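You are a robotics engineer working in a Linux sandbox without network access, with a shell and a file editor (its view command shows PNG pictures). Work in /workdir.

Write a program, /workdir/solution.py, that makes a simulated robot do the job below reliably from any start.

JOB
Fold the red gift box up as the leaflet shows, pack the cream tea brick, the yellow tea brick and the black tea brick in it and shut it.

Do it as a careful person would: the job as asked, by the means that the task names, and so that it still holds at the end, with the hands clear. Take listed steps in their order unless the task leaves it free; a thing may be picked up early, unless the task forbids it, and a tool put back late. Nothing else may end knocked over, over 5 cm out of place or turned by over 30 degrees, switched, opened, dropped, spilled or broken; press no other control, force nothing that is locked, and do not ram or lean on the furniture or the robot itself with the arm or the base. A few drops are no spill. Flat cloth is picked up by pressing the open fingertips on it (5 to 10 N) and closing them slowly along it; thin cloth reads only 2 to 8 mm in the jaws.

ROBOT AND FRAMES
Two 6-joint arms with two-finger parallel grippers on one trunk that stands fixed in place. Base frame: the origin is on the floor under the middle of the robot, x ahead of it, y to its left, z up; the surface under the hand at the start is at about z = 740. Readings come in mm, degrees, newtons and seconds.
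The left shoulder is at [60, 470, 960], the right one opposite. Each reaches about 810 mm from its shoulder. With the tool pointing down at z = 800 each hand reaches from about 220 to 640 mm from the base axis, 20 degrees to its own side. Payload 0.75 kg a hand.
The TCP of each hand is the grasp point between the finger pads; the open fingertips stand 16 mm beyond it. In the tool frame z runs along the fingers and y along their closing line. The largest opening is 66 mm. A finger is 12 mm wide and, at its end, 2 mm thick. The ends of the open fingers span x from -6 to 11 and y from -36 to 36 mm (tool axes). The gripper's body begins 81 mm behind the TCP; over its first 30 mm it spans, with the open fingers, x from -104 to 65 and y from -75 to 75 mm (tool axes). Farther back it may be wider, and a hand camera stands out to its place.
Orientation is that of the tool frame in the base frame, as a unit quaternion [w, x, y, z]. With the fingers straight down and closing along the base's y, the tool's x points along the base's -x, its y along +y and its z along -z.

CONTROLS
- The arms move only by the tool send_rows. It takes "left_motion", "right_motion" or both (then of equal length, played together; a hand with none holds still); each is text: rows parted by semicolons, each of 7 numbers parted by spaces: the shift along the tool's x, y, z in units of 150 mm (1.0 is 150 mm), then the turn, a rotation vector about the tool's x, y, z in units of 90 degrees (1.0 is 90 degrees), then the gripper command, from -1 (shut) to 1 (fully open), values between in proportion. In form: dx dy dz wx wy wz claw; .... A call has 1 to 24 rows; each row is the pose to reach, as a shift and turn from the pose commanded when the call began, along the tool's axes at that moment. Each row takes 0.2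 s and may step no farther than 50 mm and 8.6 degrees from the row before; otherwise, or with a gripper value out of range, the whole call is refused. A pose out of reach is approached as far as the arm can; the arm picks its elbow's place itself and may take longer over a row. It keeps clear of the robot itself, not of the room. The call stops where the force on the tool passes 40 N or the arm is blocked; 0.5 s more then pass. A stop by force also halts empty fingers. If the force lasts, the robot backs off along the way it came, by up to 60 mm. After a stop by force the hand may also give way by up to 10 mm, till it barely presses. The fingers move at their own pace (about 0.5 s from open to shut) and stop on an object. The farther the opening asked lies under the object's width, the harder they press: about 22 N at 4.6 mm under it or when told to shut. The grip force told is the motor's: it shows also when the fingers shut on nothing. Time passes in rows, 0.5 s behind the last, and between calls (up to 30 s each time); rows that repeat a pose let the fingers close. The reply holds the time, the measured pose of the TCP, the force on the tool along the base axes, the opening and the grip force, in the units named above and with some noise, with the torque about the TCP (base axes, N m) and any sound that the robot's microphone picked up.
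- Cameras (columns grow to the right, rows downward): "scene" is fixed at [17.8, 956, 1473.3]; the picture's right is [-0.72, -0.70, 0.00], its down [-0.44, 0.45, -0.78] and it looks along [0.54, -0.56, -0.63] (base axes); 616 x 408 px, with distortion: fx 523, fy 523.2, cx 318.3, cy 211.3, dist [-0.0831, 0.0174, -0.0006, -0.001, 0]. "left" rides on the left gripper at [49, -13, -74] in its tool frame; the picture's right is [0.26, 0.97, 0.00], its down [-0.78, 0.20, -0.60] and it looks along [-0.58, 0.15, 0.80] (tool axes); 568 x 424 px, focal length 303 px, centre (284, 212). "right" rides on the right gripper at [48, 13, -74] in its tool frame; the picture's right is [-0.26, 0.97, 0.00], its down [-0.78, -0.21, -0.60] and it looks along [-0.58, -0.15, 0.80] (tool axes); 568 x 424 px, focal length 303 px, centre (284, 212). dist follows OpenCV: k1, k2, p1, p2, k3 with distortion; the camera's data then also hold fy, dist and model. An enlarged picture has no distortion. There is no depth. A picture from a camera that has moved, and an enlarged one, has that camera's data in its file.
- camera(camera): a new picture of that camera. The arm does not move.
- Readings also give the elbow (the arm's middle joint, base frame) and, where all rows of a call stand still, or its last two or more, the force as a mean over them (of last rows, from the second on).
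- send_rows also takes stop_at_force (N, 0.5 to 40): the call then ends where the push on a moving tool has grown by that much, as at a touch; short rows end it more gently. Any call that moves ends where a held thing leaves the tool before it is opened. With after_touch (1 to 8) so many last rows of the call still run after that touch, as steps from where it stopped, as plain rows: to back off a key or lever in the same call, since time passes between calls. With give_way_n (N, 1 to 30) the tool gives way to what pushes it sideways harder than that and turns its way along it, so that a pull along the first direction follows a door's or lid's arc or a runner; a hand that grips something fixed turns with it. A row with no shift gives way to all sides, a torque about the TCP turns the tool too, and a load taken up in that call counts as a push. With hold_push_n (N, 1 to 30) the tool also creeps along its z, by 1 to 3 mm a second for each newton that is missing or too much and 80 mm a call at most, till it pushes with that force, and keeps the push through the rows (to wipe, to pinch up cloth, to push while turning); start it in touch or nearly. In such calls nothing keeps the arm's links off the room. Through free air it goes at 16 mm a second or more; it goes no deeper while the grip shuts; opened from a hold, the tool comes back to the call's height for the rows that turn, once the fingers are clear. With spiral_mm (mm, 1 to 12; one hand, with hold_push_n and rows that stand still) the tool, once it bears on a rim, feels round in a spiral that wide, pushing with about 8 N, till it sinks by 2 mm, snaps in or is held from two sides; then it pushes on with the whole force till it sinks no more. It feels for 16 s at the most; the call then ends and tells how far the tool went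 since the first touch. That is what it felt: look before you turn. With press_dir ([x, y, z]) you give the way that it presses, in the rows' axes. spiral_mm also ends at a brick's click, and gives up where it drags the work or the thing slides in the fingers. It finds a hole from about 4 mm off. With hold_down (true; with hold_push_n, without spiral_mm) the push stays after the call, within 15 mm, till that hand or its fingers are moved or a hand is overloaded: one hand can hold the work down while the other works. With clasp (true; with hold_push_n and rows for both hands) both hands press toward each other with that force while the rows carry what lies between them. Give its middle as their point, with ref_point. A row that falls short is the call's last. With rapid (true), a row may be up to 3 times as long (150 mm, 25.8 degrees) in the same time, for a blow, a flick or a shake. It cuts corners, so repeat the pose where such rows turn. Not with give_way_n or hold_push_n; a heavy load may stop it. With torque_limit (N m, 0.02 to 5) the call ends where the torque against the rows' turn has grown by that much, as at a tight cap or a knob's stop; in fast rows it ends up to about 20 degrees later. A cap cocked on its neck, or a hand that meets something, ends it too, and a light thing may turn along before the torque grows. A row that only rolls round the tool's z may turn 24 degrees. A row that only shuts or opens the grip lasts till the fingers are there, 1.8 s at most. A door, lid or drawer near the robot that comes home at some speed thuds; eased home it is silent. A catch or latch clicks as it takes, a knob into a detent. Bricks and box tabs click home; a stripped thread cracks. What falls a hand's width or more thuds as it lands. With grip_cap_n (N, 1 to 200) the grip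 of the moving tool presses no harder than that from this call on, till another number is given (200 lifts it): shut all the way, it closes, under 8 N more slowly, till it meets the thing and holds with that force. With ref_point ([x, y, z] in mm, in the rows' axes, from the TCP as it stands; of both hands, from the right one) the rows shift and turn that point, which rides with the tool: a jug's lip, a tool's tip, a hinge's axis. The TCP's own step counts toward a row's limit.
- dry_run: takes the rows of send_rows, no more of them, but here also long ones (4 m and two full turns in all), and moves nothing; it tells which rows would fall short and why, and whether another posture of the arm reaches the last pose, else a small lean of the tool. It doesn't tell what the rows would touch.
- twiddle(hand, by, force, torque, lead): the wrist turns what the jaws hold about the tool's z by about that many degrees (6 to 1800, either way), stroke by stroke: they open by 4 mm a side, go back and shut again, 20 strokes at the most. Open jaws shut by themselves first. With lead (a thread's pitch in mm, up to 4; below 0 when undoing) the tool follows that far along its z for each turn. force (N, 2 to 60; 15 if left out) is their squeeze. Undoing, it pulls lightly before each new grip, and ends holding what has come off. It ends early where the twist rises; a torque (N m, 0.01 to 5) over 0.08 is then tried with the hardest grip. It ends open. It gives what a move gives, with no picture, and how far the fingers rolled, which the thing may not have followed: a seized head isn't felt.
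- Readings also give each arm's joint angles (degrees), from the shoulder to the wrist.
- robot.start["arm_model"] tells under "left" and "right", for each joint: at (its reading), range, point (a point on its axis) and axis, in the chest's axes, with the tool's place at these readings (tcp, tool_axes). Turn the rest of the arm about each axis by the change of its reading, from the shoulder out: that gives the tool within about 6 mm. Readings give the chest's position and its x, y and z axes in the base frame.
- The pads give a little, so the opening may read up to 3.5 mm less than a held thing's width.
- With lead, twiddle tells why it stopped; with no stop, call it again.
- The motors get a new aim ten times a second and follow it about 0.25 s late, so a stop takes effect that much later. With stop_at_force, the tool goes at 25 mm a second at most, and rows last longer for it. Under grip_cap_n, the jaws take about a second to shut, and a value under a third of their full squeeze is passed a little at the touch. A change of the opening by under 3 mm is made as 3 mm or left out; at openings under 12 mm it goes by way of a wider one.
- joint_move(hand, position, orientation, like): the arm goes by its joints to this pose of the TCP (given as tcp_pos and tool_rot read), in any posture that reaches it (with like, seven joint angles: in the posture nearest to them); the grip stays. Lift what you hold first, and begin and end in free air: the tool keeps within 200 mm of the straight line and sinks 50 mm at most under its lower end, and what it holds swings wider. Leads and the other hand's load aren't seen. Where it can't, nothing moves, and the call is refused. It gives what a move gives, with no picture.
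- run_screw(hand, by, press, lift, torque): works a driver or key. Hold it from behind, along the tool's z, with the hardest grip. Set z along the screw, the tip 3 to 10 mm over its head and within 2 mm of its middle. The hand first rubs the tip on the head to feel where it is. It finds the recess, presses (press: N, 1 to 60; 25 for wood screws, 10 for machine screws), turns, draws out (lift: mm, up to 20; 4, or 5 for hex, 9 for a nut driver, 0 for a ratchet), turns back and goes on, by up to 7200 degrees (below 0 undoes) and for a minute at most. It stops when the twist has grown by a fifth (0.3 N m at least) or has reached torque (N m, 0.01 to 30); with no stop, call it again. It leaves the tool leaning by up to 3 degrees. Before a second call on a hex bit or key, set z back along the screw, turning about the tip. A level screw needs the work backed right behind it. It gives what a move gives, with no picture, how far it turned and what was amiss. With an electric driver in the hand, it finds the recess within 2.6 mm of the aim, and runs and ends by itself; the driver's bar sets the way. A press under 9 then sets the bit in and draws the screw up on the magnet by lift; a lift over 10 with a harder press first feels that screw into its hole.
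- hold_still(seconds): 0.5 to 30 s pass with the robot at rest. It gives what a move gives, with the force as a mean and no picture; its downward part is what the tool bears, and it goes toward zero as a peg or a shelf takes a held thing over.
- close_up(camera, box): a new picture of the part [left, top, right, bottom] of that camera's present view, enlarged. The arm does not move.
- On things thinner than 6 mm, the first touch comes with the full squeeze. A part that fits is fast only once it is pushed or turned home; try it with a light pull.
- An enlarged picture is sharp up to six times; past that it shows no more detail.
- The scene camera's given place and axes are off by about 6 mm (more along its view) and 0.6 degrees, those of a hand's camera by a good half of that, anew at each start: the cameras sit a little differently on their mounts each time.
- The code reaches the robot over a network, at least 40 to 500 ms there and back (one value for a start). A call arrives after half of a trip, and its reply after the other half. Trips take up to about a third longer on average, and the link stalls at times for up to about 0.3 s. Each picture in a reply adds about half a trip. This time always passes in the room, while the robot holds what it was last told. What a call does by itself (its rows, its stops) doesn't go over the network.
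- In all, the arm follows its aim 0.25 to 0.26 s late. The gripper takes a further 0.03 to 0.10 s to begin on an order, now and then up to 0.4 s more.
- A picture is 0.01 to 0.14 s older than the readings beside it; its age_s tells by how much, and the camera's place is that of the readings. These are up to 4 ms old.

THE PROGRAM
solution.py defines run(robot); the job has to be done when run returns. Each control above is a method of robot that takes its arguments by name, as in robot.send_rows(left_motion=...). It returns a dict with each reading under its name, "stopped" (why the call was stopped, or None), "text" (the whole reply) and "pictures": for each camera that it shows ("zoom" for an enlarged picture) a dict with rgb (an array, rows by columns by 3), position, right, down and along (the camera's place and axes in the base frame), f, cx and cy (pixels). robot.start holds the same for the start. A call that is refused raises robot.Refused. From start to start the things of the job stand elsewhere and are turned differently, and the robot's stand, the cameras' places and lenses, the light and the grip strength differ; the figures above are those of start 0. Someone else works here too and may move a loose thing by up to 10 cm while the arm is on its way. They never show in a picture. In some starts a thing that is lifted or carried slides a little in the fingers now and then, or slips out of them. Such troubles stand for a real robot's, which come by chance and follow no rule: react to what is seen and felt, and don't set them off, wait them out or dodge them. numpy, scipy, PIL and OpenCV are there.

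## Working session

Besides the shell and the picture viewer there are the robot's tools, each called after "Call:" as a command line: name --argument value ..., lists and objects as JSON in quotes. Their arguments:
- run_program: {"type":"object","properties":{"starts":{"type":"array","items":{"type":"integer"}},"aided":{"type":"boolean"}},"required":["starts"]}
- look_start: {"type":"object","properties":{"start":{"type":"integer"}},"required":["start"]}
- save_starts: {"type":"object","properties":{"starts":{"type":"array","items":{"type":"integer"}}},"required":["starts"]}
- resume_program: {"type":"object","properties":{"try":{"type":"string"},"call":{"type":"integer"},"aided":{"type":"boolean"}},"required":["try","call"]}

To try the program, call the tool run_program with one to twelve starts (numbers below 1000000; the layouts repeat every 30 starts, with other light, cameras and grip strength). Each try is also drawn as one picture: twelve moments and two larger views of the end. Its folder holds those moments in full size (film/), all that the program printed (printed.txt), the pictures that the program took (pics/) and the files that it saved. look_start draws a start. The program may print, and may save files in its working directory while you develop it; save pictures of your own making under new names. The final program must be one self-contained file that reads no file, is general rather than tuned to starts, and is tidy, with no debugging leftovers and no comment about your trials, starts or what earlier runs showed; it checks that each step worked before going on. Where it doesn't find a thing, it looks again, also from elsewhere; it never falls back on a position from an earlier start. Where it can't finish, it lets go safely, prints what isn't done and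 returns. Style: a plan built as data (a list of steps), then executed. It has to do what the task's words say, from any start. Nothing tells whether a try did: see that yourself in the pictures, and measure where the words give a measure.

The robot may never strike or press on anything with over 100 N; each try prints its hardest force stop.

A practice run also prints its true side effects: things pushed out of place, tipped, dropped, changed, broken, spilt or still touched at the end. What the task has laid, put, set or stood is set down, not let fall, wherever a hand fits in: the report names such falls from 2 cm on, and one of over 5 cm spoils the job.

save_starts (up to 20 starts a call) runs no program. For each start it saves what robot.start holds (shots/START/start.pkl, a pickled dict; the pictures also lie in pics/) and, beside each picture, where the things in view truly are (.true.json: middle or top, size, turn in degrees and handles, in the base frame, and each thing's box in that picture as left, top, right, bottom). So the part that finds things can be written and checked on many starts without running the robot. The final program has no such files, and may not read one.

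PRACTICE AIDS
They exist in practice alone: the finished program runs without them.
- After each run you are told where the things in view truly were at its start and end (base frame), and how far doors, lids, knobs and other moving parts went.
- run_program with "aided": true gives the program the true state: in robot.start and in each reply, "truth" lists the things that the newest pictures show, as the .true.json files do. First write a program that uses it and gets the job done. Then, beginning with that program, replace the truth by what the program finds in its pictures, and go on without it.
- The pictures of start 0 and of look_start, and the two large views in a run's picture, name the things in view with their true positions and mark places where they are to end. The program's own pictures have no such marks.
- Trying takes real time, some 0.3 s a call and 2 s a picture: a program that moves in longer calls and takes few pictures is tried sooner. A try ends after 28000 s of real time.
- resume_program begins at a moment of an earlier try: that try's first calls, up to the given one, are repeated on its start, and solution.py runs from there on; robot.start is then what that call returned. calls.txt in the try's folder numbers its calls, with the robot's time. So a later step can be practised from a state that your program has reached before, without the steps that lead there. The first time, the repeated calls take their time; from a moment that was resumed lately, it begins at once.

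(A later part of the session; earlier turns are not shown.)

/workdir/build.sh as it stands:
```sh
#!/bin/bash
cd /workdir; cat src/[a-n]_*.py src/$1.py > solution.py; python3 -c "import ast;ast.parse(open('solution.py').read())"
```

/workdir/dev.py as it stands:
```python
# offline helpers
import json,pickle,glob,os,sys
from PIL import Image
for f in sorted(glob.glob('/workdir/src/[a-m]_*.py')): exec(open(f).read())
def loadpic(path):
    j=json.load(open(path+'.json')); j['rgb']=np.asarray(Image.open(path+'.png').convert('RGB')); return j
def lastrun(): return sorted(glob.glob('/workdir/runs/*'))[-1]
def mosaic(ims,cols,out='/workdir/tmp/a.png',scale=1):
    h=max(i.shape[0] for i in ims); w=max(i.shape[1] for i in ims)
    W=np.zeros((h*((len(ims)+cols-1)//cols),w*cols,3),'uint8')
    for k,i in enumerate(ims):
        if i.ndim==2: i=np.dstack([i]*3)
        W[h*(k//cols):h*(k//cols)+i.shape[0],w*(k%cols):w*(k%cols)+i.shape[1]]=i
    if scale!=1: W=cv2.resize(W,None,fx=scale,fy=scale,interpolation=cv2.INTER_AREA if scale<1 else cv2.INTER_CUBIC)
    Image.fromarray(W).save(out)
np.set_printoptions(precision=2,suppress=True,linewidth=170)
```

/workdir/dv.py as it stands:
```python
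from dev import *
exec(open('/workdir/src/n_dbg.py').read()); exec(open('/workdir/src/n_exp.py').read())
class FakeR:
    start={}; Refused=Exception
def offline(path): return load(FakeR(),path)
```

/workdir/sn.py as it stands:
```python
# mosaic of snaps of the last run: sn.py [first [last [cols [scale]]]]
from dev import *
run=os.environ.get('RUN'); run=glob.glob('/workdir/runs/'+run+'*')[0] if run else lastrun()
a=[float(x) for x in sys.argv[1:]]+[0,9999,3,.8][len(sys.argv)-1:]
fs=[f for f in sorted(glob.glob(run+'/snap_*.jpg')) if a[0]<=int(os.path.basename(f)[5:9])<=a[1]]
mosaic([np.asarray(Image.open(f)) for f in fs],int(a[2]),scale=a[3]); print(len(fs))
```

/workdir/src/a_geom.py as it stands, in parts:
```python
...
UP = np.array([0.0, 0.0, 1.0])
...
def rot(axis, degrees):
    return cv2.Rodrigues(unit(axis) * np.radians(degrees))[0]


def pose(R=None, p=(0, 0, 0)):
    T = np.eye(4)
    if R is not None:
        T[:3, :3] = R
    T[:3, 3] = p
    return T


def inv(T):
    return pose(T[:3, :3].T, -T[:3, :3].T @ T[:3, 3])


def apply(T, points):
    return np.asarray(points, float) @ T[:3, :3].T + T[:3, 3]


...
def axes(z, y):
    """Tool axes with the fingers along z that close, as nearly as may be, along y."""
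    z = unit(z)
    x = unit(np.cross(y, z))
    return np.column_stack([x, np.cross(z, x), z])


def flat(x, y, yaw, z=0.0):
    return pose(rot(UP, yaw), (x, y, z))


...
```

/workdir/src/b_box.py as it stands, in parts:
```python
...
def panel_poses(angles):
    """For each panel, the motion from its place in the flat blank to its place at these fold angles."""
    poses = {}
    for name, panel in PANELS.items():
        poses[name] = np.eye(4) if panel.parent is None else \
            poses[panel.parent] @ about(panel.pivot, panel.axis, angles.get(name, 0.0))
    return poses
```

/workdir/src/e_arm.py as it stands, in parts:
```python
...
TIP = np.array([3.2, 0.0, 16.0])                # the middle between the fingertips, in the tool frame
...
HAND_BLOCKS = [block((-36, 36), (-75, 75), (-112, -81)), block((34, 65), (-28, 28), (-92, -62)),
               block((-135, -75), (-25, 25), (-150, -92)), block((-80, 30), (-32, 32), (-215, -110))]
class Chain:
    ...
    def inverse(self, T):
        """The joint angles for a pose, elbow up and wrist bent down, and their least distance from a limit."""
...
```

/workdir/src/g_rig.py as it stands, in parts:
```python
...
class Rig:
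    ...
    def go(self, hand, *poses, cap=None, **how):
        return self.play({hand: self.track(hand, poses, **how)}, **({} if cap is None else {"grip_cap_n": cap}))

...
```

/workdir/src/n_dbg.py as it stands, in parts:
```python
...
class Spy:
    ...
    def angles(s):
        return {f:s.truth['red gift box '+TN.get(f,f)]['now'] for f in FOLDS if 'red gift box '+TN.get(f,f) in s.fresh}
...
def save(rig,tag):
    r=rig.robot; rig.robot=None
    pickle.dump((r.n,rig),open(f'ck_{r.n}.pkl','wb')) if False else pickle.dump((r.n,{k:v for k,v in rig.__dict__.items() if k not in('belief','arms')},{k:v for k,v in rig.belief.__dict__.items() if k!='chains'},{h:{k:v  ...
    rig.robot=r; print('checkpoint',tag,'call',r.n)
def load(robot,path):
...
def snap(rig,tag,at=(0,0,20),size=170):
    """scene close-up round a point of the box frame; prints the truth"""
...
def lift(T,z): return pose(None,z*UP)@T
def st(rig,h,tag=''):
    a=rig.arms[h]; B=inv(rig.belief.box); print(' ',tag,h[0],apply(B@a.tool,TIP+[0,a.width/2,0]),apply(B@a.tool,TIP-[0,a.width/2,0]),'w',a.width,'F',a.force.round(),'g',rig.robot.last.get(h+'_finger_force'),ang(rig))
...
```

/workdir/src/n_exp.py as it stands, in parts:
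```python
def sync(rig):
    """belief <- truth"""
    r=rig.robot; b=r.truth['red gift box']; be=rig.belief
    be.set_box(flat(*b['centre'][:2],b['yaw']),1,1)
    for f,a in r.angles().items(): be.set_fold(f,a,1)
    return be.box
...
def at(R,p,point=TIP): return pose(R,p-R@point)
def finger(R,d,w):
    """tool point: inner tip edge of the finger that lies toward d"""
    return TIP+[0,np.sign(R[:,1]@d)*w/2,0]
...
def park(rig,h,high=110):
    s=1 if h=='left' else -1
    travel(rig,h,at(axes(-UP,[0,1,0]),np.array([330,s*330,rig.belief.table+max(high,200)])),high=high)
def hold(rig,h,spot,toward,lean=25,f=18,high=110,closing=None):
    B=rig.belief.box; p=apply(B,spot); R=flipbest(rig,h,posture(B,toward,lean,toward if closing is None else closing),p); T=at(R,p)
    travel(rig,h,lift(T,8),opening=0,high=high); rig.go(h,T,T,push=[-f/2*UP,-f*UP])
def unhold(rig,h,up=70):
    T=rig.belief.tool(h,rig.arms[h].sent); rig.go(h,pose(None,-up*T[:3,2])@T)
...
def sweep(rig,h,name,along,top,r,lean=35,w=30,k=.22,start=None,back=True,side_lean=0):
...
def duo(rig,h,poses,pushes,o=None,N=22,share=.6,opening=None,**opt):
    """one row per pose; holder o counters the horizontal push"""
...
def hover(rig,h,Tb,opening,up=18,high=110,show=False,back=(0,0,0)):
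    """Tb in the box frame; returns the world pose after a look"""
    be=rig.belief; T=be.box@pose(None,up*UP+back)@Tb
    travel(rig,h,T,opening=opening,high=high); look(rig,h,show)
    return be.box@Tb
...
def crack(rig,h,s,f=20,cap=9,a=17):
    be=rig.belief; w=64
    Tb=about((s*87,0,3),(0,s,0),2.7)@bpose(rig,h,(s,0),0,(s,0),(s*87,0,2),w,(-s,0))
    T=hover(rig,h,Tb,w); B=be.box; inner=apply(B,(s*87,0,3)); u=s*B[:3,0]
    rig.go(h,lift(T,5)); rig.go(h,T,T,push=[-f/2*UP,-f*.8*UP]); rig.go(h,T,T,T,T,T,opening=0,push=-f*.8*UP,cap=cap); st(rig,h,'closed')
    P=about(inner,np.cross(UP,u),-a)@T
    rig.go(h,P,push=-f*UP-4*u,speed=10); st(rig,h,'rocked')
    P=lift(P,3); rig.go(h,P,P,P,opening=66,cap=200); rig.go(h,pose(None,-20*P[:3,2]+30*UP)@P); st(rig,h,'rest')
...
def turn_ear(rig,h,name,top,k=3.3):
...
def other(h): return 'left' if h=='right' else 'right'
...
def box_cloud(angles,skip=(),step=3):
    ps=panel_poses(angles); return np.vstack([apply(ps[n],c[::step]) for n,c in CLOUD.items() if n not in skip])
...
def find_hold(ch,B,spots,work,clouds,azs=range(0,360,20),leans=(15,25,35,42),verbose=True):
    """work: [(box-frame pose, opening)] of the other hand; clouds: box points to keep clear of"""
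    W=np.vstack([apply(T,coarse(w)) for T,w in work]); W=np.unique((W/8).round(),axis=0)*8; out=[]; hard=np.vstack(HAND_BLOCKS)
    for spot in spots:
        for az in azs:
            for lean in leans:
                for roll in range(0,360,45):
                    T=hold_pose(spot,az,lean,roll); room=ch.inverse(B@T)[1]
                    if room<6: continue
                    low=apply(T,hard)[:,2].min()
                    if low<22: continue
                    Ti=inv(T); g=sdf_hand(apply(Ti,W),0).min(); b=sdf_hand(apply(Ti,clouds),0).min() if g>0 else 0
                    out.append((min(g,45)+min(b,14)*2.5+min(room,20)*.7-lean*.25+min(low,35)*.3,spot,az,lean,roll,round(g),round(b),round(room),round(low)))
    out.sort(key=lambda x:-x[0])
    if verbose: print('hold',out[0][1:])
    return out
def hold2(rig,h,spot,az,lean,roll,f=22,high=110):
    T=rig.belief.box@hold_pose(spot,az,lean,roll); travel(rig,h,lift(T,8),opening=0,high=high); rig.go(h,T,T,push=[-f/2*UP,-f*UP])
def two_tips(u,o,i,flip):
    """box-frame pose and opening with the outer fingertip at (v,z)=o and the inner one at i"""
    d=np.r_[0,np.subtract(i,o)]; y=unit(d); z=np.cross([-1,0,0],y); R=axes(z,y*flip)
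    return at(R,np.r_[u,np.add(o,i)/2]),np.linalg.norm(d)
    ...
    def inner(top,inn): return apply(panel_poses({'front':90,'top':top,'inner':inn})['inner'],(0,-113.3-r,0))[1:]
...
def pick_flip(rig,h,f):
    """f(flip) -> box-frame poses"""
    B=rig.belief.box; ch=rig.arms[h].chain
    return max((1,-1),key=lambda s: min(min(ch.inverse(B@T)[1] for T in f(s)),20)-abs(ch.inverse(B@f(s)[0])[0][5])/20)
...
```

```bash
cd /workdir; for r in 023 025 027 028; do echo == $r; awk '/^def run/{f=1} f' runs/${r}_start12/solution.py | cut -c1-260; done; python3 - <<'E'
from dev import *
im=np.asarray(Image.open('start0/pics/000_scene.png').convert('RGB')); print(im.shape)
E
ls pics tmp | head -40
```

```text
== 023
def run(robot):
    rig=load(robot,'010_start12/ck_37.pkl'); be=rig.belief
    snap(rig,'pre',(0,0,0),300); B=sync(rig)
    h='left'; T=pinch_ear(rig,h,-1)
    G=flat(400,0,-93,B[2,3]); T2=G@inv(B)@T
    rig.go(h,lift(T,2),lift(T2,2),speed=10); be.set_box(G,1,1); rig.go(h,T2,push=-3*UP)
    rig.go(h,T2,T2,opening=56,cap=200); park(rig,h); snap(rig,'L1',(0,0,0),300); sync(rig)
    save(rig,'L1')
    for h,o,s,G in (('right','left',1,7),('left','right',-1,12)):
        park(rig,h); hold(rig,o,(-s*30,0,1),(-s,0)); snap(rig,'hold',(0,0,0),200); sync(rig)
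        start_lift(rig,h,(s*146,0),(s,0),side_path(40),G,steps=4); snap(rig,'started',(0,0,0),200); sync(rig)
        if be.angles[h+' side']<4: unhold(rig,o); continue
        sweep(rig,h,h+' side',0,130,35); unhold(rig,o); snap(rig,'swept',(0,0,0),200); sync(rig)
    save(rig,'sides')
== 025
def run(robot):
    rig=load(robot,'023_start12/ck_53.pkl'); be=rig.belief
    snap(rig,'pre',(0,0,0),300); B=sync(rig)
    for h,o,s in (('right','left',1),('left','right',-1)):
        park(rig,o); crack(rig,h,s); snap(rig,'cracked',(0,0,0),200); sync(rig)
        if be.angles[h+' side']<3: continue
        park(rig,h); hold(rig,o,(-s*30,0,1),(-s,0),f=22); snap(rig,'hold',(0,0,0),200); sync(rig)
        sweep(rig,h,h+' side',0,140,35); unhold(rig,o); snap(rig,'swept',(0,0,0),200); sync(rig)
    save(rig,'sides')
== 027
def run(robot):
    rig=load(robot,'025_start12/ck_126.pkl'); be=rig.belief
    snap(rig,'pre',(0,0,0),200); B=sync(rig)
    for h,o,s in (('left','right',-1),('right','left',1)):
        park(rig,h); hold(rig,o,(-s*45,0,1),(-s,0),f=20,lean=30); snap(rig,'hold',(0,0,0),200); sync(rig)
        for e in (' front ear',' back ear'):
            turn_ear(rig,h,h+e,150); snap(rig,e,(0,0,0),200); sync(rig)
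        unhold(rig,o,90)
    save(rig,'ears')
== 028
def run(robot):
    rig=load(robot,'027_start12/ck_193.pkl'); be=rig.belief
    snap(rig,'pre',(0,0,0),200); B=sync(rig); park(rig,'right')
    carry_box(rig,'left','left side',flat(410,60,0,be.table)); snap(rig,'L2',(0,0,0),250); sync(rig)
    hold(rig,'left',(0,25,1),(0,1),f=22,lean=30); snap(rig,'hold',(0,-60,0),200); sync(rig)
    save(rig,'L2')
    pry(rig,'right','left',(0,-156.8),(0,-1),chain_path(6),F=11,lean=10,steps=4); snap(rig,'started',(0,-60,0),200); sync(rig)
    save(rig,'pried')
(408, 616, 3)
pics:

tmp:
a.png
cal.pkl
m0.png
m1.png
```

```bash
cd /workdir; cat >> src/n_exp.py <<'E'
def crimp_poses(flip,u=0,side=20):
    """(pose, opening) lists for raising the wall and for pressing the inner wall down"""
    def P(o,lean,w):
        R=rot((0,1,0),-side)@rot((1,0,0),lean)@axes(-UP,(0,flip,0))
        return at(R,np.r_[u,o],finger(R,np.array([0,-1.,0]),w)),w
    def outer(a,r): p=apply(panel_poses({'front':a})['front'],(0,-61.5-r,0)); return np.array([p[1],max(p[2],1.5)])
    up=[P(outer(a,40),40,64) for a in np.arange(0,90.1,6)]
    down=[P((-63,z),l,w) for z,l,w in ((39,36,52),(38,30,44),(38,24,40),(37,18,38),(35,12,37),(32,7,36),(28,4,35),(24,2,34),(20,1,32),(17,0,28),(15,0,22),(15,0,16))]
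    return up,down
E
cat > tmp/t1.py <<'E'
from dv import *
rig=offline('033_start12/ck_263.pkl'); an=dict(rig.belief.angles)
for yc in (0,25):
  B=flat(405,yc,0,740)
  for side in (0,15,30):
    for flip in (1,-1):
        a,c=crimp_poses(flip,0,side)
        room=min(rig.arms['right'].chain.inverse(B@T)[1] for T,w in a+c)
        if room<0: continue
        low=min(apply(T,np.vstack(HAND_BLOCKS))[:,2].min() for T,w in a+c)
        k=find_hold(rig.arms['left'].chain,B,[(uu,v,1) for uu in (0,30) for v in (15,)],(a+c)[::3],box_cloud(an,('floor','back','lid')),azs=range(60,141,20),leans=(35,42),verbose=False)[0]
        print(yc,side,flip,round(room),round(low),k[1:])
E
python3 tmp/t1.py 2>&1 || PYTHONPATH=. python3 tmp/t1.py
```

```text
0 0 1 18 48 ((30, 15, 1), 100, 35, 45, 3, 11, 19, 23)
0 15 1 10 38 ((0, 15, 1), 80, 35, 45, 5, 22, 21, 23)
0 15 -1 7 36 ((0, 15, 1), 80, 35, 45, 4, 22, 21, 23)
25 0 1 13 48 ((30, 15, 1), 100, 35, 45, 3, 11, 19, 23)
25 15 1 9 38 ((0, 15, 1), 80, 35, 45, 5, 22, 23, 23)
25 15 -1 2 36 ((0, 15, 1), 80, 35, 45, 4, 22, 23, 23)
```

```bash
cd /workdir; sed -i 's/if low<22: continue/if low<18: continue/' src/n_exp.py; cat >> src/n_exp.py <<'E'
def crimp2(rig,h,F=12):
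    be=rig.belief; o=other(h); an=dict(be.angles)
    flip=pick_flip(rig,h,lambda s:[T for p in crimp_poses(s,0,0) for T,w in p[::3]]); a,c=crimp_poses(flip,0,0)
    k=find_hold(rig.arms[o].chain,be.box,[(0,v,1) for v in (15,)],a[::3]+c[:6],box_cloud(an,('floor','back','lid')),azs=range(60,121,15),leans=(35,42))[0]
    hold2(rig,o,*k[1:5],f=24)
    T=hover(rig,h,pose(None,(0,-32,0))@a[0][0],64); B=be.box; v=B[:3,1]; rig.go(h,T); rig.go(h,B@a[0][0],speed=6); st(rig,h,'under')
    duo(rig,h,[B@T for T,w in a[1:]],[rot(B[:3,0],-6*j)@UP*(4+j*.15) for j in range(1,len(a))],o,24); st(rig,h,'raised'); snap(rig,'raised',(0,-60,20),110); save(rig,'raised')
    for part,pv,pz in (([0,1,2],6,0),([3,4],4,F),([5,5],2,F)):
        duo(rig,h,[B@c[j][0] for j in part],pv*v-pz*UP,o,24,opening=[c[j][1] for j in part]); st(rig,h,'crimp')
    snap(rig,'half',(0,-60,20),110); unhold(rig,o,70); st(rig,h,'alone')
    for part in ([6,7],[8,9],[10,11]):
        duo(rig,h,[B@c[j][0] for j in part],-F*UP*(1 if part[0]<10 else .5),opening=[c[j][1] for j in part]); st(rig,h,'crimp')
    T=B@c[-1][0]; rig.go(h,T,T,T,opening=0,push=-4*UP); st(rig,h,'shut'); snap(rig,'shut',(0,-60,20),110); save(rig,'shut')
    rig.go(h,T,T,opening=30); st(rig,h,'open'); rig.go(h,lift(T,80)); st(rig,h,'away'); snap(rig,'away',(0,-60,20),110)
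E
cat > src/x_2.py <<'E'
def run(robot):
    rig=load(robot,'023_start12/ck_53.pkl'); be=rig.belief
    snap(rig,'pre',(0,0,0),300); B=sync(rig)
    for h,o,s in (('right','left',1),('left','right',-1)):
        park(rig,o); crack(rig,h,s); snap(rig,'cracked',(0,0,0),200); sync(rig)
        if be.angles[h+' side']<3: return
        park(rig,h); hold(rig,o,(-s*30,0,1),(-s,0),f=22); snap(rig,'hold',(0,0,0),200); sync(rig)
        sweep(rig,h,h+' side',0,151,35); unhold(rig,o); snap(rig,'swept',(0,0,0),200); sync(rig)
    save(rig,'sides')
    for h,o,s in (('left','right',-1),('right','left',1)):
        park(rig,h); hold(rig,o,(-s*45,0,1),(-s,0),f=20,lean=30); snap(rig,'hold',(0,0,0),200); sync(rig)
        for e in (' front ear',' back ear'):
            turn_ear(rig,h,h+e,150); snap(rig,e,(0,0,0),200); sync(rig)
        unhold(rig,o,90)
    save(rig,'ears')
E
./build.sh x_2
```

```text
(no output)
```

Call:
resume_program --try "023_start12" --call 53 --aided true

```text
start 12: the program ran to its end; ended at 327 s after 137 calls; force stops 0; side effects: none; picture: runs/034_start12/film.png
truly, at the start (base frame, mm): red gift box middle [406.0, 112.0, 741.0], turned 31.0 degrees; tea brick middle [551.0, -61.0, 749.0], turned 58.0 degrees; red gift box inside top [405.0, 113.0, 743.0], turned 31.0 degrees; tea brick middle [279.0, -153.0, 749.0], turned 10.0 degrees; tea brick middle [368.0, -188.0, 749.0], turned 105.0 degrees; red gift box back wall middle [363.0, 185.0, 741.0], turned to -0.0 degrees (shut 90.0, open 0.0); red gift box left back ear middle [257.0, 121.0, 741.0], turned to 0.0 degrees (shut 90.0, open 0.0); red gift box left side middle [299.0, 49.0, 741.0], turned to 0.0 degrees (shut 90.0, open 0.0); red gift box lid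 middle [323.0, 253.0, 741.0], turned to -0.0 degrees (shut 90.0, open 0.0); red gift box left lid wing middle [224.0, 197.0, 741.0], turned to 0.0 degrees (shut 90.0, open 0.0); red gift box left front ear middle [343.0, -26.0, 741.0], turned to -0.0 degrees (shut 90.0, open 0.0); red gift box front wall middle [449.0, 39.0, 741.0], turned to -0.0 degrees (shut 90.0, open 0.0); red gift box lid flap middle [285.0, 317.0, 741.0], turned to 0.0 degrees (shut 90.0, open 0.0); red gift box right back ear middle [470.0, 247.0, 741.0], turned to 0.0 degrees (shut 90.0, open 0.0); red gift box right lid wing middle [419.0, 313.0, 741.0], turned to 0.0 degrees (shut 90.0, open 0.0); red gift box wall top middle [462.0, 17.0, 741.0], turned to -0.0 degrees (shut 90.0, open 0.0)
truly, at the end (base frame, mm): red gift box middle [403.0, -8.0, 742.0], turned -89.0 degrees; tea brick middle [573.0, -173.0, 749.0], turned 108.0 degrees; red gift box inside top [405.0, -8.0, 743.0], turned -89.0 degrees; red gift box right back ear middle [469.0, -86.0, 767.0], turned to 76.1 degrees (shut 90.0, open 0.0); red gift box left side middle [400.0, 99.0, 764.0], turned to 76.9 degrees (shut 90.0, open 0.0); red gift box right side middle [406.0, -112.0, 764.0], turned to 82.4 degrees (shut 90.0, open 0.0); red gift box left back ear middle [464.0, 76.0, 769.0], turned to 78.0 degrees (shut 90.0, open 0.0); red gift box left front ear middle [337.0, 70.0, 770.0], turned to 77.5 degrees (shut 90.0, open 0.0); red gift box back wall middle [487.0, -6.0, 742.0], turned to 0.0 degrees (shut 90.0, open 0.0); red gift box right lid wing middle [572.0, -117.0, 742.0], turned to 0.0 degrees (shut 90.0, open 0.0); red gift box right front ear middle [340.0, -86.0, 767.0], turned to 76.6 degrees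 (shut 90.0, open 0.0); red gift box lid middle [566.0, -4.0, 742.0], turned to -0.0 degrees (shut 90.0, open 0.0); red gift box front wall middle [319.0, -10.0, 742.0], turned to 0.0 degrees (shut 90.0, open 0.0); red gift box wall top middle [293.0, -11.0, 742.0], turned to 0.0 degrees (shut 90.0, open 0.0); red gift box left lid wing middle [566.0, 110.0, 742.0], turned to 0.1 degrees (shut 90.0, open 0.0); red gift box inner wall middle [268.0, -11.0, 742.0], turned to 0.0 degrees (shut 90.0, open 0.0)
truly, parts that move: red gift box back wall turns from 90 (shut) to 0 (open) degrees: -0 at the start, -0 to -0 on the way, 0 at the end; red gift box left back ear turns from 90 (shut) to 0 (open) degrees: 0 at the start, -31 to 148.6 on the way, 78 at the end; red gift box left side turns from 90 (shut) to 0 (open) degrees: 0 at the start, 0 to 148.1 on the way, 76.9 at the end; red gift box lid turns from 90 (shut) to 0 (open) degrees: -0 at the start, -0 to -0 on the way, -0 at the end; red gift box left lid wing turns from 90 (shut) to 0 (open) degrees: 0 at the start, 0 to 0.1 on the way, 0.1 at the end; red gift box left front ear turns from 90 (shut) to 0 (open) degrees: -0 at the start, -31.1 to 149.6 on the way, 77.5 at the end; red gift box front wall turns from 90 (shut) to 0 (open) degrees: -0 at the start, -0 to 0.1 on the way, 0 at the end; red gift box lid flap turns from 90 (shut) to 0 (open) degrees: 0 at the start, 0 to 0 on the way, 0 at the end
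 [-92.3 -34.   29.7] w 1.8 F [ 7. -8. -2.] g 32.9 | [406, -7] t0 lfe=150
  back l [-78.9 -58.3  32.8] [-79.  -60.1  32.8] w 1.8 F [ 10. -12.  -6.] g 33.0 | [406, -7] t0 lfe=88
  rest l [-89.3 -48.4  70.8] [-90.  -70.3  70.6] w 21.9 F [ 7. -8. -6.] g 0.1 | [406, -7] t0 lfe=78
[141 234s]  front ear box [406, -7, 741] -88 tilt 0 rs=83 rfe=-33 rbe=-33 ls=77 lfe=77 lbe=-16
1 -100.88942662369558 45.60265867469306
-1 19.873829486318733 20.986334707801007
left back ear room [21, 20, 23, 27] [32, -14, -63, -113]
   look left 42 42 shift [-2.1 -1.5  0.5]
  pinched l [-114.6   84.4   25. ] [-112.9   84.9   25.3] w 1.8 F [-14.  10.   2.] g 32.9 | [406, -7] t0 
  top l [-91.9  34.8  30.5] [-93.4  33.9  30.1] w 1.8 F [ 10. -10.  -8.] g 32.7 | [406, -7] t0 lbe=149
  back l [-80.2  59.4  33.3] [-80.2  57.6  33.3] w 1.8 F [-8.  4.  3.] g 33.2 | [406, -6] t0 lbe=89
  rest l [-90.5  69.5  70.9] [-89.8  47.6  71. ] w 21.9 F [ 12. -10.  -4.] g 0.1 | [406, -6] t0 lbe=78
[154 258s]  back ear box [406, -6, 741] -88 tilt 0 rs=83 rbe=-33 ls=76 lfe=77 lbe=78
[163 273s] hold box [405, -11, 741] -88 tilt 0 rs=83 rbe=-33 ls=76 lfe=77 lbe=78
1 -94.00266101705026 41.508531926286935
-1 32.70177810957616 3.8185113143192666
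right front ear room [33, 36, 34, 33] [-136, -84, -36, 11]
   look right 36 38 shift [-0.7 -0.6  0.4]
  pinched r [120.5 -80.1  23.8] [119.  -81.1  24. ] w 1.8 F [ 3.  2. 11.] g 33.1 | [405, -11] t0 
  top r [ 89.1 -35.6  27.8] [ 90.6 -34.7  27.6] w 1.8 F [10.  9.  1.] g 33.0 | [405, -12] t0 rfe=146
  back r [ 77.1 -60.7  29.4] [ 77.1 -58.9  29.4] w 1.8 F [ 7.  8. -5.] g 32.8 | [405, -12] t0 rfe=87
  rest r [ 82.3 -71.3  68.8] [ 81.5 -49.4  68.8] w 21.9 F [-2. -2. -7.] g 0.1 | [405, -12] t0 rfe=77
[176 300s]  front ear box [405, -12, 741] -88 tilt 0 rs=83 rfe=76 rbe=-33 ls=76 lfe=77 lbe=78
1 -101.08954422749648 43.32273714953362
-1 17.124893507912297 3.4100781956623223
right back ear room [18, 17, 21, 25] [32, -15, -63, -113]
   look right 31 31 shift [-2.6  0.8  0.1]
  pinched r [118.2  80.5  23.6] [119.6  79.5  23.4] w 1.8 F [4. 3. 7.] g 32.8 | [405, -12] t0 
  top r [92.2 37.2 28.2] [90.5 38.3 28.4] w 2.1 F [16. 13. -6.] g 32.9 | [405, -12] t0 rs=80 rbe=144
  back r [80.  57.8 29.1] [80.1 59.6 29.1] w 1.8 F [-14. -14.   2.] g 33.4 | [405, -12] t0 rs=82 rbe=88
  rest r [82.1 46.7 69.3] [82.7 68.6 69. ] w 21.9 F [-3. -2. -6.] g 0.1 | [405, -12] t0 rbe=76
[189 324s]  back ear box [405, -12, 741] -88 tilt 0 rs=82 rfe=76 rbe=76 ls=76 lfe=77 lbe=78
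checkpoint ears call 190
```

```bash
cd /workdir; head -22 runs/034_start12/printed.txt | cut -c1-200
```

```text
[54 93s] pre box [404, -8, 742] -88 tilt 0 
   look right 137 137 shift [-4.5  1.1  0.3]
  closed r [87.4 -2.   2.2] [148.3  -1.9  -0.7] w 60.9 F [-2. -3. 21.] g 9.0 | [404, -10] t0 
  rocked r [87.7 -2.2  2.4] [144.9  -2.2  16.9] w 59.1 F [-4. -6. 19.] g 8.4 | [404, -10] t0 rs=23
  rest r [80.5 -1.6 53.4] [144.5  -1.4  69.8] w 66.0 F [-1. -2. -6.] g 0.1 | [404, -8] t0 rs=5
[66 113s] cracked box [404, -8, 742] -88 tilt 0 rs=5
[73 124s] hold box [405, -9, 741] -88 tilt 0 rs=5
  top [  6.5  16.1 -16.6] r [49.  -1.5 32.4] [73.9 -1.6 15.1] w 30.3 F [-11. -17.  13.] g 1.3 | [405, -10] t0 rs=158 rfe=-70 rbe=-70
  rest r [107.1  -0.9 101.1] [131.7  -0.7  83.8] w 30.0 F [ 9.  7. -5.] g 0.0 | [406, -10] t0 rs=83 rfe=-34 rbe=-34
[87 146s] swept box [404, -7, 742] -88 tilt 0 rs=83 rfe=-33 rbe=-33
   look left 132 132 shift [-3.  -2.   0.5]
  closed l [-146.8   -0.6   -0.2] [-89.6  -0.9   2.6] w 57.3 F [-6.  6. 19.] g 5.6 | [404, -5] t0 
  rocked l [-144.1   -0.3   16.6] [-89.7  -0.6   2.9] w 56.1 F [-7. 10. 18.] g 5.8 | [404, -5] t0 ls=22
  rest l [-145.5    0.6   69.2] [-81.5   0.3  53.3] w 66.0 F [-0.  1. -6.] g 0.1 | [405, -8] t0 ls=4
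[101 168s] cracked box [405, -8, 742] -88 tilt 0 rs=83 rfe=-33 rbe=-33 ls=4
[108 179s] hold box [406, -7, 741] -88 tilt 0 rs=83 rfe=-33 rbe=-33 ls=4
  top [  6.1 -16.8 -16. ] l [-77.2  -2.7  16. ] [-51.7  -2.6  33.4] w 30.9 F [-16.  23.  19.] g 2.9 | [407, -7] t0 ls=148 lfe=-31 lbe=-31
  rest l [-134.7    0.1   84.6] [-110.1   -0.1  101.8] w 30.0 F [ 9. -7. -6.] g 0.1 | [407, -7] t0 ls=78 lfe=-16 lbe=-16
[121 200s] swept box [406, -8, 742] -88 tilt 0 rs=83 rbe=-33 ls=77 lfe=-16 lbe=-16
checkpoint sides call 121
[129 209s] hold box [406, -8, 741] -88 tilt 0 rs=83 rbe=-33 ls=77 lfe=-16 lbe=-16
1 -93.27861906128763 45.224907594943744
```

```bash
cd /workdir
cat >> src/n_exp.py <<'E'
def crimp_pose(i,flip,u=0,r=35):
    """i: how far the inner wall hangs below level"""
    c,s=np.cos(np.radians(i)),np.sin(np.radians(i)); inner=np.array([-54.7+r*c+1.5*s-np.interp(i,[0,50],[2,0]),46.5-r*s+1.5*c])
    lean=np.interp(i,[-30,0,20,45],[36,17,8,0]); v=np.interp(i,[0,50],[-65,-63])
    return two_tips(u,np.array([v,inner[1]-(inner[0]-v)*np.tan(np.radians(lean))]),inner,flip)
def crimp3(rig,h,F=10):
    be=rig.belief; o=other(h); an=dict(be.angles); arm=rig.arms[h]
    def raise_(a,flip):
        p=apply(panel_poses({'front':a})['front'],(0,-61.5-39,0))[1:]; p[1]=max(p[1],1.5)
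        return two_tips(0,p,p+64*np.array([np.cos(.7),np.sin(.7)]),flip)
    flip=pick_flip(rig,h,lambda s:[raise_(0,s)[0]]+[crimp_pose(i,s)[0] for i in (0,45,90)]); a=[raise_(x,flip) for x in np.arange(0,85,6)]
    k=find_hold(rig.arms[o].chain,be.box,[(0,v,1) for v in (15,)],a[::3]+[crimp_pose(i,flip) for i in (-20,0,20)],box_cloud(an,('floor','back','lid')),azs=range(60,121,15),leans=(35,42))[0]
    hold2(rig,o,*k[1:5],f=24)
    T=hover(rig,h,pose(None,(0,-32,0))@a[0][0],64); B=be.box; v=B[:3,1]; rig.go(h,T); rig.go(h,B@a[0][0],speed=6); st(rig,h,'under')
    duo(rig,h,[B@T for T,w in a[1:]],[rot(B[:3,0],-6*j)@UP*(4+j*.1) for j in range(1,len(a))],o,24); st(rig,h,'raised'); snap(rig,'raised',(0,-60,20),110); save(rig,'raised')
    def step(angles,push,o):
        P=[crimp_pose(i,flip) for i in angles]; duo(rig,h,[B@T for T,w in P],push,o,24,opening=[w for T,w in P])
        z=max(apply(inv(B)@arm.tool,TIP+[0,s*arm.width/2,0]).tolist()[1:] for s in (1,-1))[1]
        now=np.degrees(np.arcsin(np.clip((48-z)/35,-1,1))); st(rig,h,'aim %d now %d F %d'%(angles[-1],now,-push[2])); return now
    now=step([-30,-20,-10],5*v-2*UP,o)
    for n in range(14):
        aim=min(now+14,66); was=now
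        now=step([aim,aim],v*np.interp(now,[-10,15],[5,0])-F*UP,o)
        F=min(F+3,24) if now<was+5 else F
        if o and now>12: snap(rig,'half',(0,-60,20),110); unhold(rig,o,70); o=None
        if now>55: break
    else: return
    T=B@crimp_pose(70,flip)[0]; rig.go(h,T,T,T,T,opening=0,push=-4*UP); st(rig,h,'shut'); snap(rig,'shut',(0,-60,20),110); save(rig,'shut')
    rig.go(h,T,T,opening=30); st(rig,h,'open'); rig.go(h,lift(T,80)); st(rig,h,'away'); snap(rig,'away',(0,-60,20),110)
E
cat > src/x_2.py <<'E'
def run(robot):
    rig=load(robot,'033_start12/ck_263.pkl'); be=rig.belief
    snap(rig,'pre',(0,0,0),200); B=sync(rig)
    crimp3(rig,'right')
E
./build.sh x_2
```

```text
(no output)
```

Call:
resume_program --try "033_start12" --call 263 --aided true

```text
start 12: the program ran to its end; ended at 472 s after 28 calls; force stops 0; side effects: brick box front is still touched; brick box inner is still touched; brick box back is still touched; picture: runs/035_start12/film.png
truly, at the start (base frame, mm): red gift box middle [406.0, 112.0, 741.0], turned 31.0 degrees; tea brick middle [551.0, -61.0, 749.0], turned 58.0 degrees; red gift box inside top [405.0, 113.0, 743.0], turned 31.0 degrees; tea brick middle [279.0, -153.0, 749.0], turned 10.0 degrees; tea brick middle [368.0, -188.0, 749.0], turned 105.0 degrees; red gift box back wall middle [363.0, 185.0, 741.0], turned to -0.0 degrees (shut 90.0, open 0.0); red gift box left back ear middle [257.0, 121.0, 741.0], turned to 0.0 degrees (shut 90.0, open 0.0); red gift box left side middle [299.0, 49.0, 741.0], turned to 0.0 degrees (shut 90.0, open 0.0); red gift box lid middle [323.0, 253.0, 741.0], turned to -0.0 degrees (shut 90.0, open 0.0); red gift box left lid wing middle [224.0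, 197.0, 741.0], turned to 0.0 degrees (shut 90.0, open 0.0); red gift box left front ear middle [343.0, -26.0, 741.0], turned to -0.0 degrees (shut 90.0, open 0.0); red gift box front wall middle [449.0, 39.0, 741.0], turned to -0.0 degrees (shut 90.0, open 0.0); red gift box lid flap middle [285.0, 317.0, 741.0], turned to 0.0 degrees (shut 90.0, open 0.0); red gift box right back ear middle [470.0, 247.0, 741.0], turned to 0.0 degrees (shut 90.0, open 0.0); red gift box right lid wing middle [419.0, 313.0, 741.0], turned to 0.0 degrees (shut 90.0, open 0.0); red gift box wall top middle [462.0, 17.0, 741.0], turned to -0.0 degrees (shut 90.0, open 0.0)
truly, at the end (base frame, mm): red gift box middle [410.0, 22.0, 815.0], turned 1.0 degrees; tea brick middle [573.0, -171.0, 749.0], turned 110.0 degrees; red gift box inside top [410.0, 24.0, 816.0], turned 1.0 degrees; red gift box front wall middle [410.0, -40.0, 854.0], turned to 68.6 degrees (shut 90.0, open 0.0); red gift box inner wall middle [409.0, -20.0, 873.0], turned to 92.5 degrees (shut 90.0, open 0.0); red gift box back wall middle [409.0, 103.0, 792.0], turned to -1.6 degrees (shut 90.0, open 0.0); red gift box wall top middle [409.0, -41.0, 879.0], turned to 29.9 degrees (shut 90.0, open 0.0); red gift box right back ear middle [486.0, 91.0, 823.0], turned to 76.0 degrees (shut 90.0, open 0.0); red gift box right front ear middle [483.0, -28.0, 855.0], turned to 88.0 degrees (shut 90.0, open 0.0); red gift box left back ear middle [331.0, 88.0, 818.0], turned to 76.8 degrees (shut 90.0, open 0.0); red gift box lid middle [408.0, 179.0, 770.0], turned to 0.7 degrees (shut 90.0, open 0.0); red gift box left side middle [307.0, 26.0, 834.0], turned to 89.2 degrees (shut 90.0, open 0.0); red gift box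 right side middle [511.0, 29.0, 840.0], turned to 89.2 degrees (shut 90.0, open 0.0); red gift box right lid wing middle [522.0, 183.0, 773.0], turned to 0.4 degrees (shut 90.0, open 0.0); red gift box left lid wing middle [295.0, 179.0, 766.0], turned to 0.1 degrees (shut 90.0, open 0.0); red gift box lid flap middle [408.0, 250.0, 749.0], turned to 0.0 degrees (shut 90.0, open 0.0)
truly, parts that move: red gift box back wall turns from 90 (shut) to 0 (open) degrees: -0 at the start, -1.7 to 0.3 on the way, -1.6 at the end; red gift box left back ear turns from 90 (shut) to 0 (open) degrees: 0 at the start, 0 to 77 on the way, 76.8 at the end; red gift box left side turns from 90 (shut) to 0 (open) degrees: 0 at the start, 0 to 90.4 on the way, 89.2 at the end; red gift box lid turns from 90 (shut) to 0 (open) degrees: -0 at the start, -0 to 0.7 on the way, 0.7 at the end; red gift box left lid wing turns from 90 (shut) to 0 (open) degrees: 0 at the start, 0 to 0.1 on the way, 0.1 at the end; red gift box left front ear turns from 90 (shut) to 0 (open) degrees: -0 at the start, -0 to 107.8 on the way, 88 at the end; red gift box front wall turns from 90 (shut) to 0 (open) degrees: -0 at the start, -0 to 89.7 on the way, 68.6 at the end; red gift box lid flap turns from 90 (shut) to 0 (open) degrees: 0 at the start, 0 to 0 on the way, 0 at the end
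[264 433s] pre box [404, 28, 742] 1 tilt 0 front=10 top=59 inner=1 rs=80 rfe=76 rbe=76 ls=77 lfe=76 lbe=76
hold ((0, 15, 1), 75, 35, 135, 11, 18, 23, 23)
   look right 46 99 shift [0.5 0.4 0.1]
  under r [ -2.  -51.2  42. ] [  -1.9 -100.3    0.6] w 64.2 F [-8. -9.  6.] g 0.5 | [404, 27] t0 front=11 top=59 inner=1 rs=81 rfe=76 rbe=76 ls=77 lfe=76 lbe=77
  raised r [ -2.3 -18.5  78.4] [ -1.9 -68.3  36.9] w 64.8 F [-11. -14.   2.] g 2.4 | [405, 27] t0 front=83 top=55 rs=76 rfe=92 ls=74 lfe=94
[277 456s] raised box [405, 27, 741] 1 tilt 0 front=82 top=54 inner=1 rs=76 rfe=92 rbe=76 ls=74 lfe=94 lbe=76
checkpoint raised call 277
  aim -10 now -23 F 1 r [ -2.2 -16.7  61.8] [ -1.8 -63.8  40.8] w 51.6 F [-13. -15.  10.] g 29.5 | [405, 27] t0 front=90 top=65 inner=3 rs=80 rfe=105 ls=79 lfe=107
  aim -9 now -21 F 9 r [ -2.  -16.6  61. ] [ -1.7 -63.9  40.6] w 51.6 F [ -9. -12.  18.] g 29.6 | [405, 27] t0 top=66
  aim -7 now -20 F 12 r [ -2.2 -16.   60.3] [ -1.8 -63.7  40.6] w 51.6 F [-11. -14.  20.] g 29.7 | [405, 27] t0 
  aim -6 now -19 F 15 r [ -2.2 -16.5  59.5] [ -1.8 -64.1  40.5] w 51.3 F [-11. -13.  21.] g 29.2 | [405, 27] t0 top=68
  aim -5 now -15 F 18 r [ -1.8 -17.7  57.3] [ -1.2 -66.1  39.4] w 51.6 F [-10. -16.  23.] g 29.1 | [405, 27] t0 front=87 top=72 inner=4 rs=82 rfe=103 ls=81 lfe=106
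  aim -1 now 16 F 21 r [ -2.1 -25.8  38.1] [ -1.9 -71.5  24.3] w 47.7 F [ -9. -13.  16.] g 14.7 | [405, 27] t0 front=73 top=86 inner=26 rs=90 rfe=89 ls=90 lfe=93
[284 463s] half box [405, 27, 741] 1 tilt 0 front=73 top=85 inner=27 rs=90 rfe=89 rbe=76 ls=90 lfe=93 lbe=76
   [286] ['stopped in row 3 (right hand): the held thing left the tool; the commanded pose is now the measured one']
  aim 30 now 90 F 22 r [ -8.  -33.4   4.7] [ -8.  -72.4   3.2] w 39.0 F [-4. -5.  0.] g 5.0 | [403, 24] t0 front=77 top=56 inner=69 lfe=89
  shut r [  0.3 -32.2  20.9] [  0.5 -66.4  20.7] w 34.2 F [-13. -18.   2.] g 29.6 | [411, 29] t3 top=23 inner=103 rs=89 ls=89
[288 468s] shut box [411, 29, 756] 1 tilt 3 front=77 top=22 inner=103 rs=89 rfe=88 rbe=76 ls=89 lfe=88 lbe=76
checkpoint shut call 288
  open r [  0.4 -31.7  21.5] [  0.6 -66.2  21.3] w 34.5 F [-5. -5.  1.] g 19.8 | [411, 29] t3 
  away r [ -1.8 -33.4  93.8] [ -1.8 -69.4  93.9] w 36.0 F [  0.   0. -14.] g 33.3 | [410, 22] t15 front=69 top=30 inner=92 back=-2 rfe=88
[291 472s] away box [410, 22, 815] 1 tilt 15 front=68 top=29 inner=92 back=-1 lid=0 rs=89 rfe=88 rbe=76 ls=89 lfe=88 lbe=76
```

```bash
cd /workdir; python3 sn.py 270 9999 2 .8
```

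```text
4
```

View /workdir/tmp/a.png

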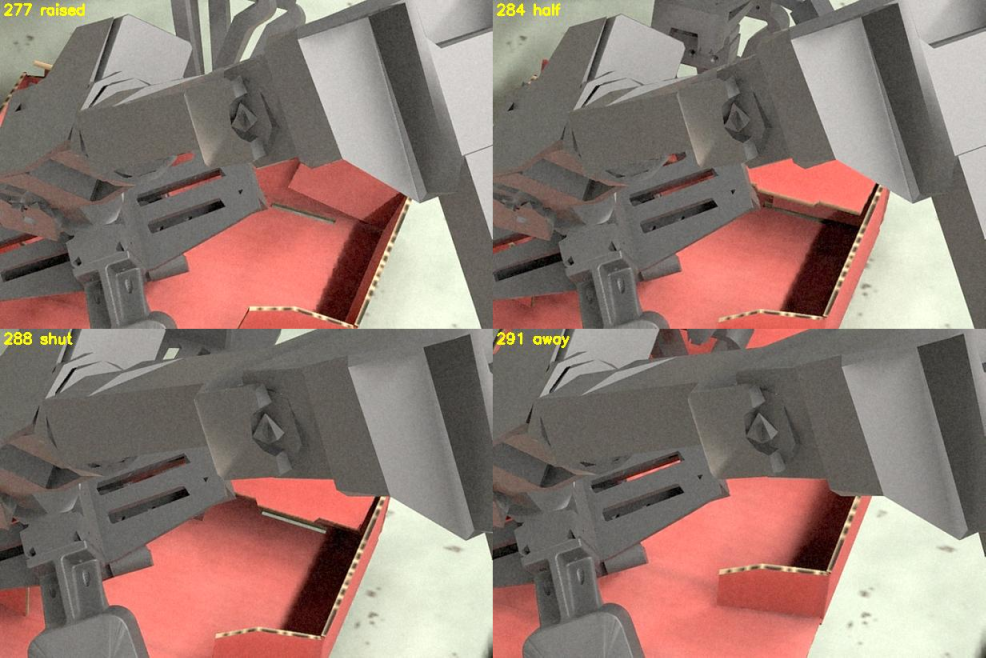

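```bash
cd /workdir
cat >> src/n_exp.py <<'E'
def crimp_pose(i,flip,u=0,r=32):
    """i: how far the inner wall hangs below level"""
    c,s=np.cos(np.radians(i)),np.sin(np.radians(i)); v=np.interp(i,[0,50],[-67,-63])
    inner=np.array([v+np.interp(i,[-40,0],[5,7.5])+r*c+1.5*s,np.interp(i,[-40,0],[51,46.5])-r*s+1.5*c])
    zo=np.interp(i,[-45,-20,0,20,45,90],[43,39,36,30,24,14.5])
    return two_tips(u,np.array([v,min(zo,inner[1])]),inner,flip)
def crimp4(rig,h,F=8):
    be=rig.belief; o=other(h); arm=rig.arms[h]; B=be.box; v=B[:3,1]; flip=np.sign((inv(B)@arm.tool)[1,1])
    def step(angles,push,o):
        P=[crimp_pose(i,flip) for i in angles]; duo(rig,h,[B@T for T,w in P],push,o,24,opening=[w for T,w in P])
        z=max(apply(inv(B)@arm.tool,TIP+[0,s*arm.width/2,0]).tolist()[1:] for s in (1,-1))[1]
        now=np.degrees(np.arcsin(np.clip((48-z)/32,-1,1))); st(rig,h,'aim %d now %d F %d'%(angles[-1],now,-push[2])); return now
    o_=np.array([-67,43.]); d=np.array([np.cos(.92),np.sin(.92)])
    P=[two_tips(0,o_,o_+w*d,flip) for w in (64,64,64,52,42,42)]; duo(rig,h,[B@T for T,w in P],5*v,o,24,opening=[w for T,w in P]); st(rig,h,'over')
    now=step([-45,-35,-25,-15,-5],4*v-5*UP,o)
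    for n in range(14):
        aim=min(now+14,66); was=now
        now=step([aim-7,aim,aim],v*np.interp(now,[-10,15],[4,0])-F*UP,o)
        F=min(F+3,24) if now<was+5 else F
        if o and now>15: snap(rig,'half',(0,-60,20),110); unhold(rig,o,70); o=None
        if now>55: break
    else: return
    T=B@crimp_pose(70,flip)[0]; rig.go(h,T,T,T,T,opening=0,push=-4*UP); st(rig,h,'shut'); snap(rig,'shut',(0,-60,20),110); save(rig,'shut')
    rig.go(h,T,T,opening=30); st(rig,h,'open'); rig.go(h,lift(T,80)); st(rig,h,'away'); snap(rig,'away',(0,-60,20),110)
E
cat > src/x_2.py <<'E'
def run(robot):
    rig=load(robot,'035_start12/ck_277.pkl'); be=rig.belief
    snap(rig,'pre',(0,0,0),200)
    crimp4(rig,'right')
E
./build.sh x_2
```

```text
(no output)
```

Call:
resume_program --try "035_start12" --call 277 --aided true

```text
start 12: the program ran to its end; ended at 478 s after 17 calls; force stops 0; side effects: brick box is still touched; brick box front is still touched; picture: runs/036_start12/film.png
truly, at the start (base frame, mm): red gift box middle [406.0, 112.0, 741.0], turned 31.0 degrees; tea brick middle [551.0, -61.0, 749.0], turned 58.0 degrees; red gift box inside top [405.0, 113.0, 743.0], turned 31.0 degrees; tea brick middle [279.0, -153.0, 749.0], turned 10.0 degrees; tea brick middle [368.0, -188.0, 749.0], turned 105.0 degrees; red gift box back wall middle [363.0, 185.0, 741.0], turned to -0.0 degrees (shut 90.0, open 0.0); red gift box left back ear middle [257.0, 121.0, 741.0], turned to 0.0 degrees (shut 90.0, open 0.0); red gift box left side middle [299.0, 49.0, 741.0], turned to 0.0 degrees (shut 90.0, open 0.0); red gift box lid middle [323.0, 253.0, 741.0], turned to -0.0 degrees (shut 90.0, open 0.0); red gift box left lid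 wing middle [224.0, 197.0, 741.0], turned to 0.0 degrees (shut 90.0, open 0.0); red gift box left front ear middle [343.0, -26.0, 741.0], turned to -0.0 degrees (shut 90.0, open 0.0); red gift box front wall middle [449.0, 39.0, 741.0], turned to -0.0 degrees (shut 90.0, open 0.0); red gift box lid flap middle [285.0, 317.0, 741.0], turned to 0.0 degrees (shut 90.0, open 0.0); red gift box right back ear middle [470.0, 247.0, 741.0], turned to 0.0 degrees (shut 90.0, open 0.0); red gift box right lid wing middle [419.0, 313.0, 741.0], turned to 0.0 degrees (shut 90.0, open 0.0); red gift box wall top middle [462.0, 17.0, 741.0], turned to -0.0 degrees (shut 90.0, open 0.0)
truly, at the end (base frame, mm): red gift box middle [405.0, 27.0, 741.0], turned 1.0 degrees; tea brick middle [573.0, -171.0, 749.0], turned 110.0 degrees; red gift box inside top [405.0, 29.0, 743.0], turned 1.0 degrees; tea brick middle [256.0, -159.0, 749.0], turned 30.0 degrees; tea brick middle [307.0, -217.0, 749.0], turned 138.0 degrees; red gift box wall top middle [406.0, -35.0, 789.0], turned to 56.3 degrees (shut 90.0, open 0.0); red gift box inner wall middle [406.0, -14.0, 804.0], turned to 0.8 degrees (shut 90.0, open 0.0); red gift box front wall middle [406.0, -36.0, 764.0], turned to 86.3 degrees (shut 90.0, open 0.0); red gift box back wall middle [403.0, 111.0, 741.0], turned to 0.0 degrees (shut 90.0, open 0.0); red gift box right back ear middle [484.0, 93.0, 767.0], turned to 76.1 degrees (shut 90.0, open 0.0); red gift box right front ear middle [483.0, -29.0, 768.0], turned to 92.3 degrees (shut 90.0, open 0.0); red gift box left back ear middle [323.0, 89.0, 767.0], turned to 76.9 degrees (shut 90.0, open 0.0); red gift box left front ear middle [330.0, -32.0, 768.0], turned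 to 92.4 degrees (shut 90.0, open 0.0); red gift box right side middle [510.0, 29.0, 764.0], turned to 81.8 degrees (shut 90.0, open 0.0); red gift box left side middle [300.0, 25.0, 764.0], turned to 81.1 degrees (shut 90.0, open 0.0); red gift box lid middle [402.0, 190.0, 742.0], turned to 0.0 degrees (shut 90.0, open 0.0)
truly, parts that move: red gift box back wall turns from 90 (shut) to 0 (open) degrees: -0 at the start, -0 to 0.1 on the way, 0 at the end; red gift box left back ear turns from 90 (shut) to 0 (open) degrees: 0 at the start, 0 to 76.9 on the way, 76.9 at the end; red gift box left side turns from 90 (shut) to 0 (open) degrees: 0 at the start, 0 to 81.7 on the way, 81.1 at the end; red gift box lid turns from 90 (shut) to 0 (open) degrees: -0 at the start, -0 to 0.2 on the way, 0 at the end; red gift box left lid wing turns from 90 (shut) to 0 (open) degrees: 0 at the start, 0 to 0.1 on the way, 0.1 at the end; red gift box left front ear turns from 90 (shut) to 0 (open) degrees: -0 at the start, -0 to 106.8 on the way, 92.4 at the end; red gift box front wall turns from 90 (shut) to 0 (open) degrees: -0 at the start, -0 to 90.5 on the way, 86.3 at the end; red gift box lid flap turns from 90 (shut) to 0 (open) degrees: 0 at the start, 0 to 0 on the way, 0 at the end
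[278 456s] pre box [405, 27, 741] 1 tilt 0 front=82 top=54 inner=1 rs=76 rfe=92 rbe=76 ls=74 lfe=94 lbe=76
  over r [  0.9 -36.7  82.7] [  1.2 -61.4  49.1] w 41.7 F [3. 2. 6.] g 0.0 | [405, 27] t0 front=90 top=51 rs=78 rfe=100 rbe=76 ls=76 lfe=101 lbe=77
  aim -5 now -28 F 4 r [  1.2 -21.6  63.5] [  1.2 -60.2  47.6] w 41.7 F [ -7. -10.  14.] g 0.2 | [405, 27] t0 top=66 inner=1 rs=82 rfe=104 ls=80 lfe=107
  aim -14 now -38 F 7 r [  1.4 -26.   68.1] [  1.4 -62.1  47.9] w 41.4 F [ -9. -11.  16.] g 0.0 | [405, 27] t0 front=88 rfe=99 lfe=101
  aim -24 now -49 F 10 r [  1.8 -30.1  72.4] [  1.8 -63.2  48.1] w 41.1 F [ -9. -11.  18.] g 0.1 | [405, 27] t0 top=65 rs=83 rfe=96 ls=82 lfe=98
  aim -35 now -66 F 13 r [  1.9 -35.9  77.4] [  2.1 -65.4  48.3] w 41.4 F [-2. -6.  8.] g 0.0 | [405, 27] t0 front=84 top=64 rfe=90 lfe=93
  aim -52 now -90 F 16 r [  2.3 -43.7  83. ] [  2.5 -66.1  48.8] w 40.8 F [-3. -7.  9.] g 0.1 | [405, 27] t0 top=62
  aim -76 now -90 F 19 r [  1.  -56.1  85.6] [  1.3 -67.   46.5] w 40.5 F [7. 0. 6.] g 0.0 | [405, 27] t0 front=86 top=58 rfe=92
  aim -76 now -90 F 22 r [  1.1 -56.4  85.2] [  1.3 -67.1  46.4] w 40.2 F [ 6.  0. 10.] g 0.0 | [405, 27] t0 
  aim -76 now -90 F 23 r [  1.1 -56.4  85.2] [  1.3 -67.2  46.4] w 40.2 F [ 6. -1. 10.] g 0.1 | [405, 27] t0 
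  aim -76 now -90 F 23 r [  1.2 -56.3  85.2] [  1.3 -67.   46.4] w 40.2 F [ 6. -0.  9.] g 0.1 | [405, 27] t0 
  aim -76 now -90 F 23 r [  1.2 -57.1  85. ] [  1.3 -67.6  46.2] w 40.2 F [ 7.  1. 10.] g 0.1 | [405, 27] t0 rfe=91 lfe=91
  aim -76 now -90 F 23 r [  1.  -56.2  85.2] [  1.4 -66.8  46.4] w 40.2 F [ 7. -0. 10.] g 0.0 | [405, 27] t0 top=57 rfe=93 lfe=93
  aim -76 now -90 F 23 r [  1.3 -56.4  85.2] [  1.3 -67.   46.4] w 40.2 F [ 8. -0.  9.] g 0.0 | [405, 27] t0 
  aim -76 now -90 F 23 r [  1.2 -56.3  85.1] [  1.4 -67.1  46.3] w 40.2 F [ 6. -0. 10.] g 0.0 | [405, 27] t0 
  aim -76 now -90 F 23 r [  1.3 -55.7  85.2] [  1.5 -66.5  46.4] w 40.2 F [7. 1. 9.] g 0.0 | [405, 27] t0 front=87
  aim -76 now -90 F 23 r [  1.3 -56.4  85.2] [  1.5 -67.   46.4] w 40.2 F [ 8.  1. 10.] g 0.1 | [405, 27] t0
```

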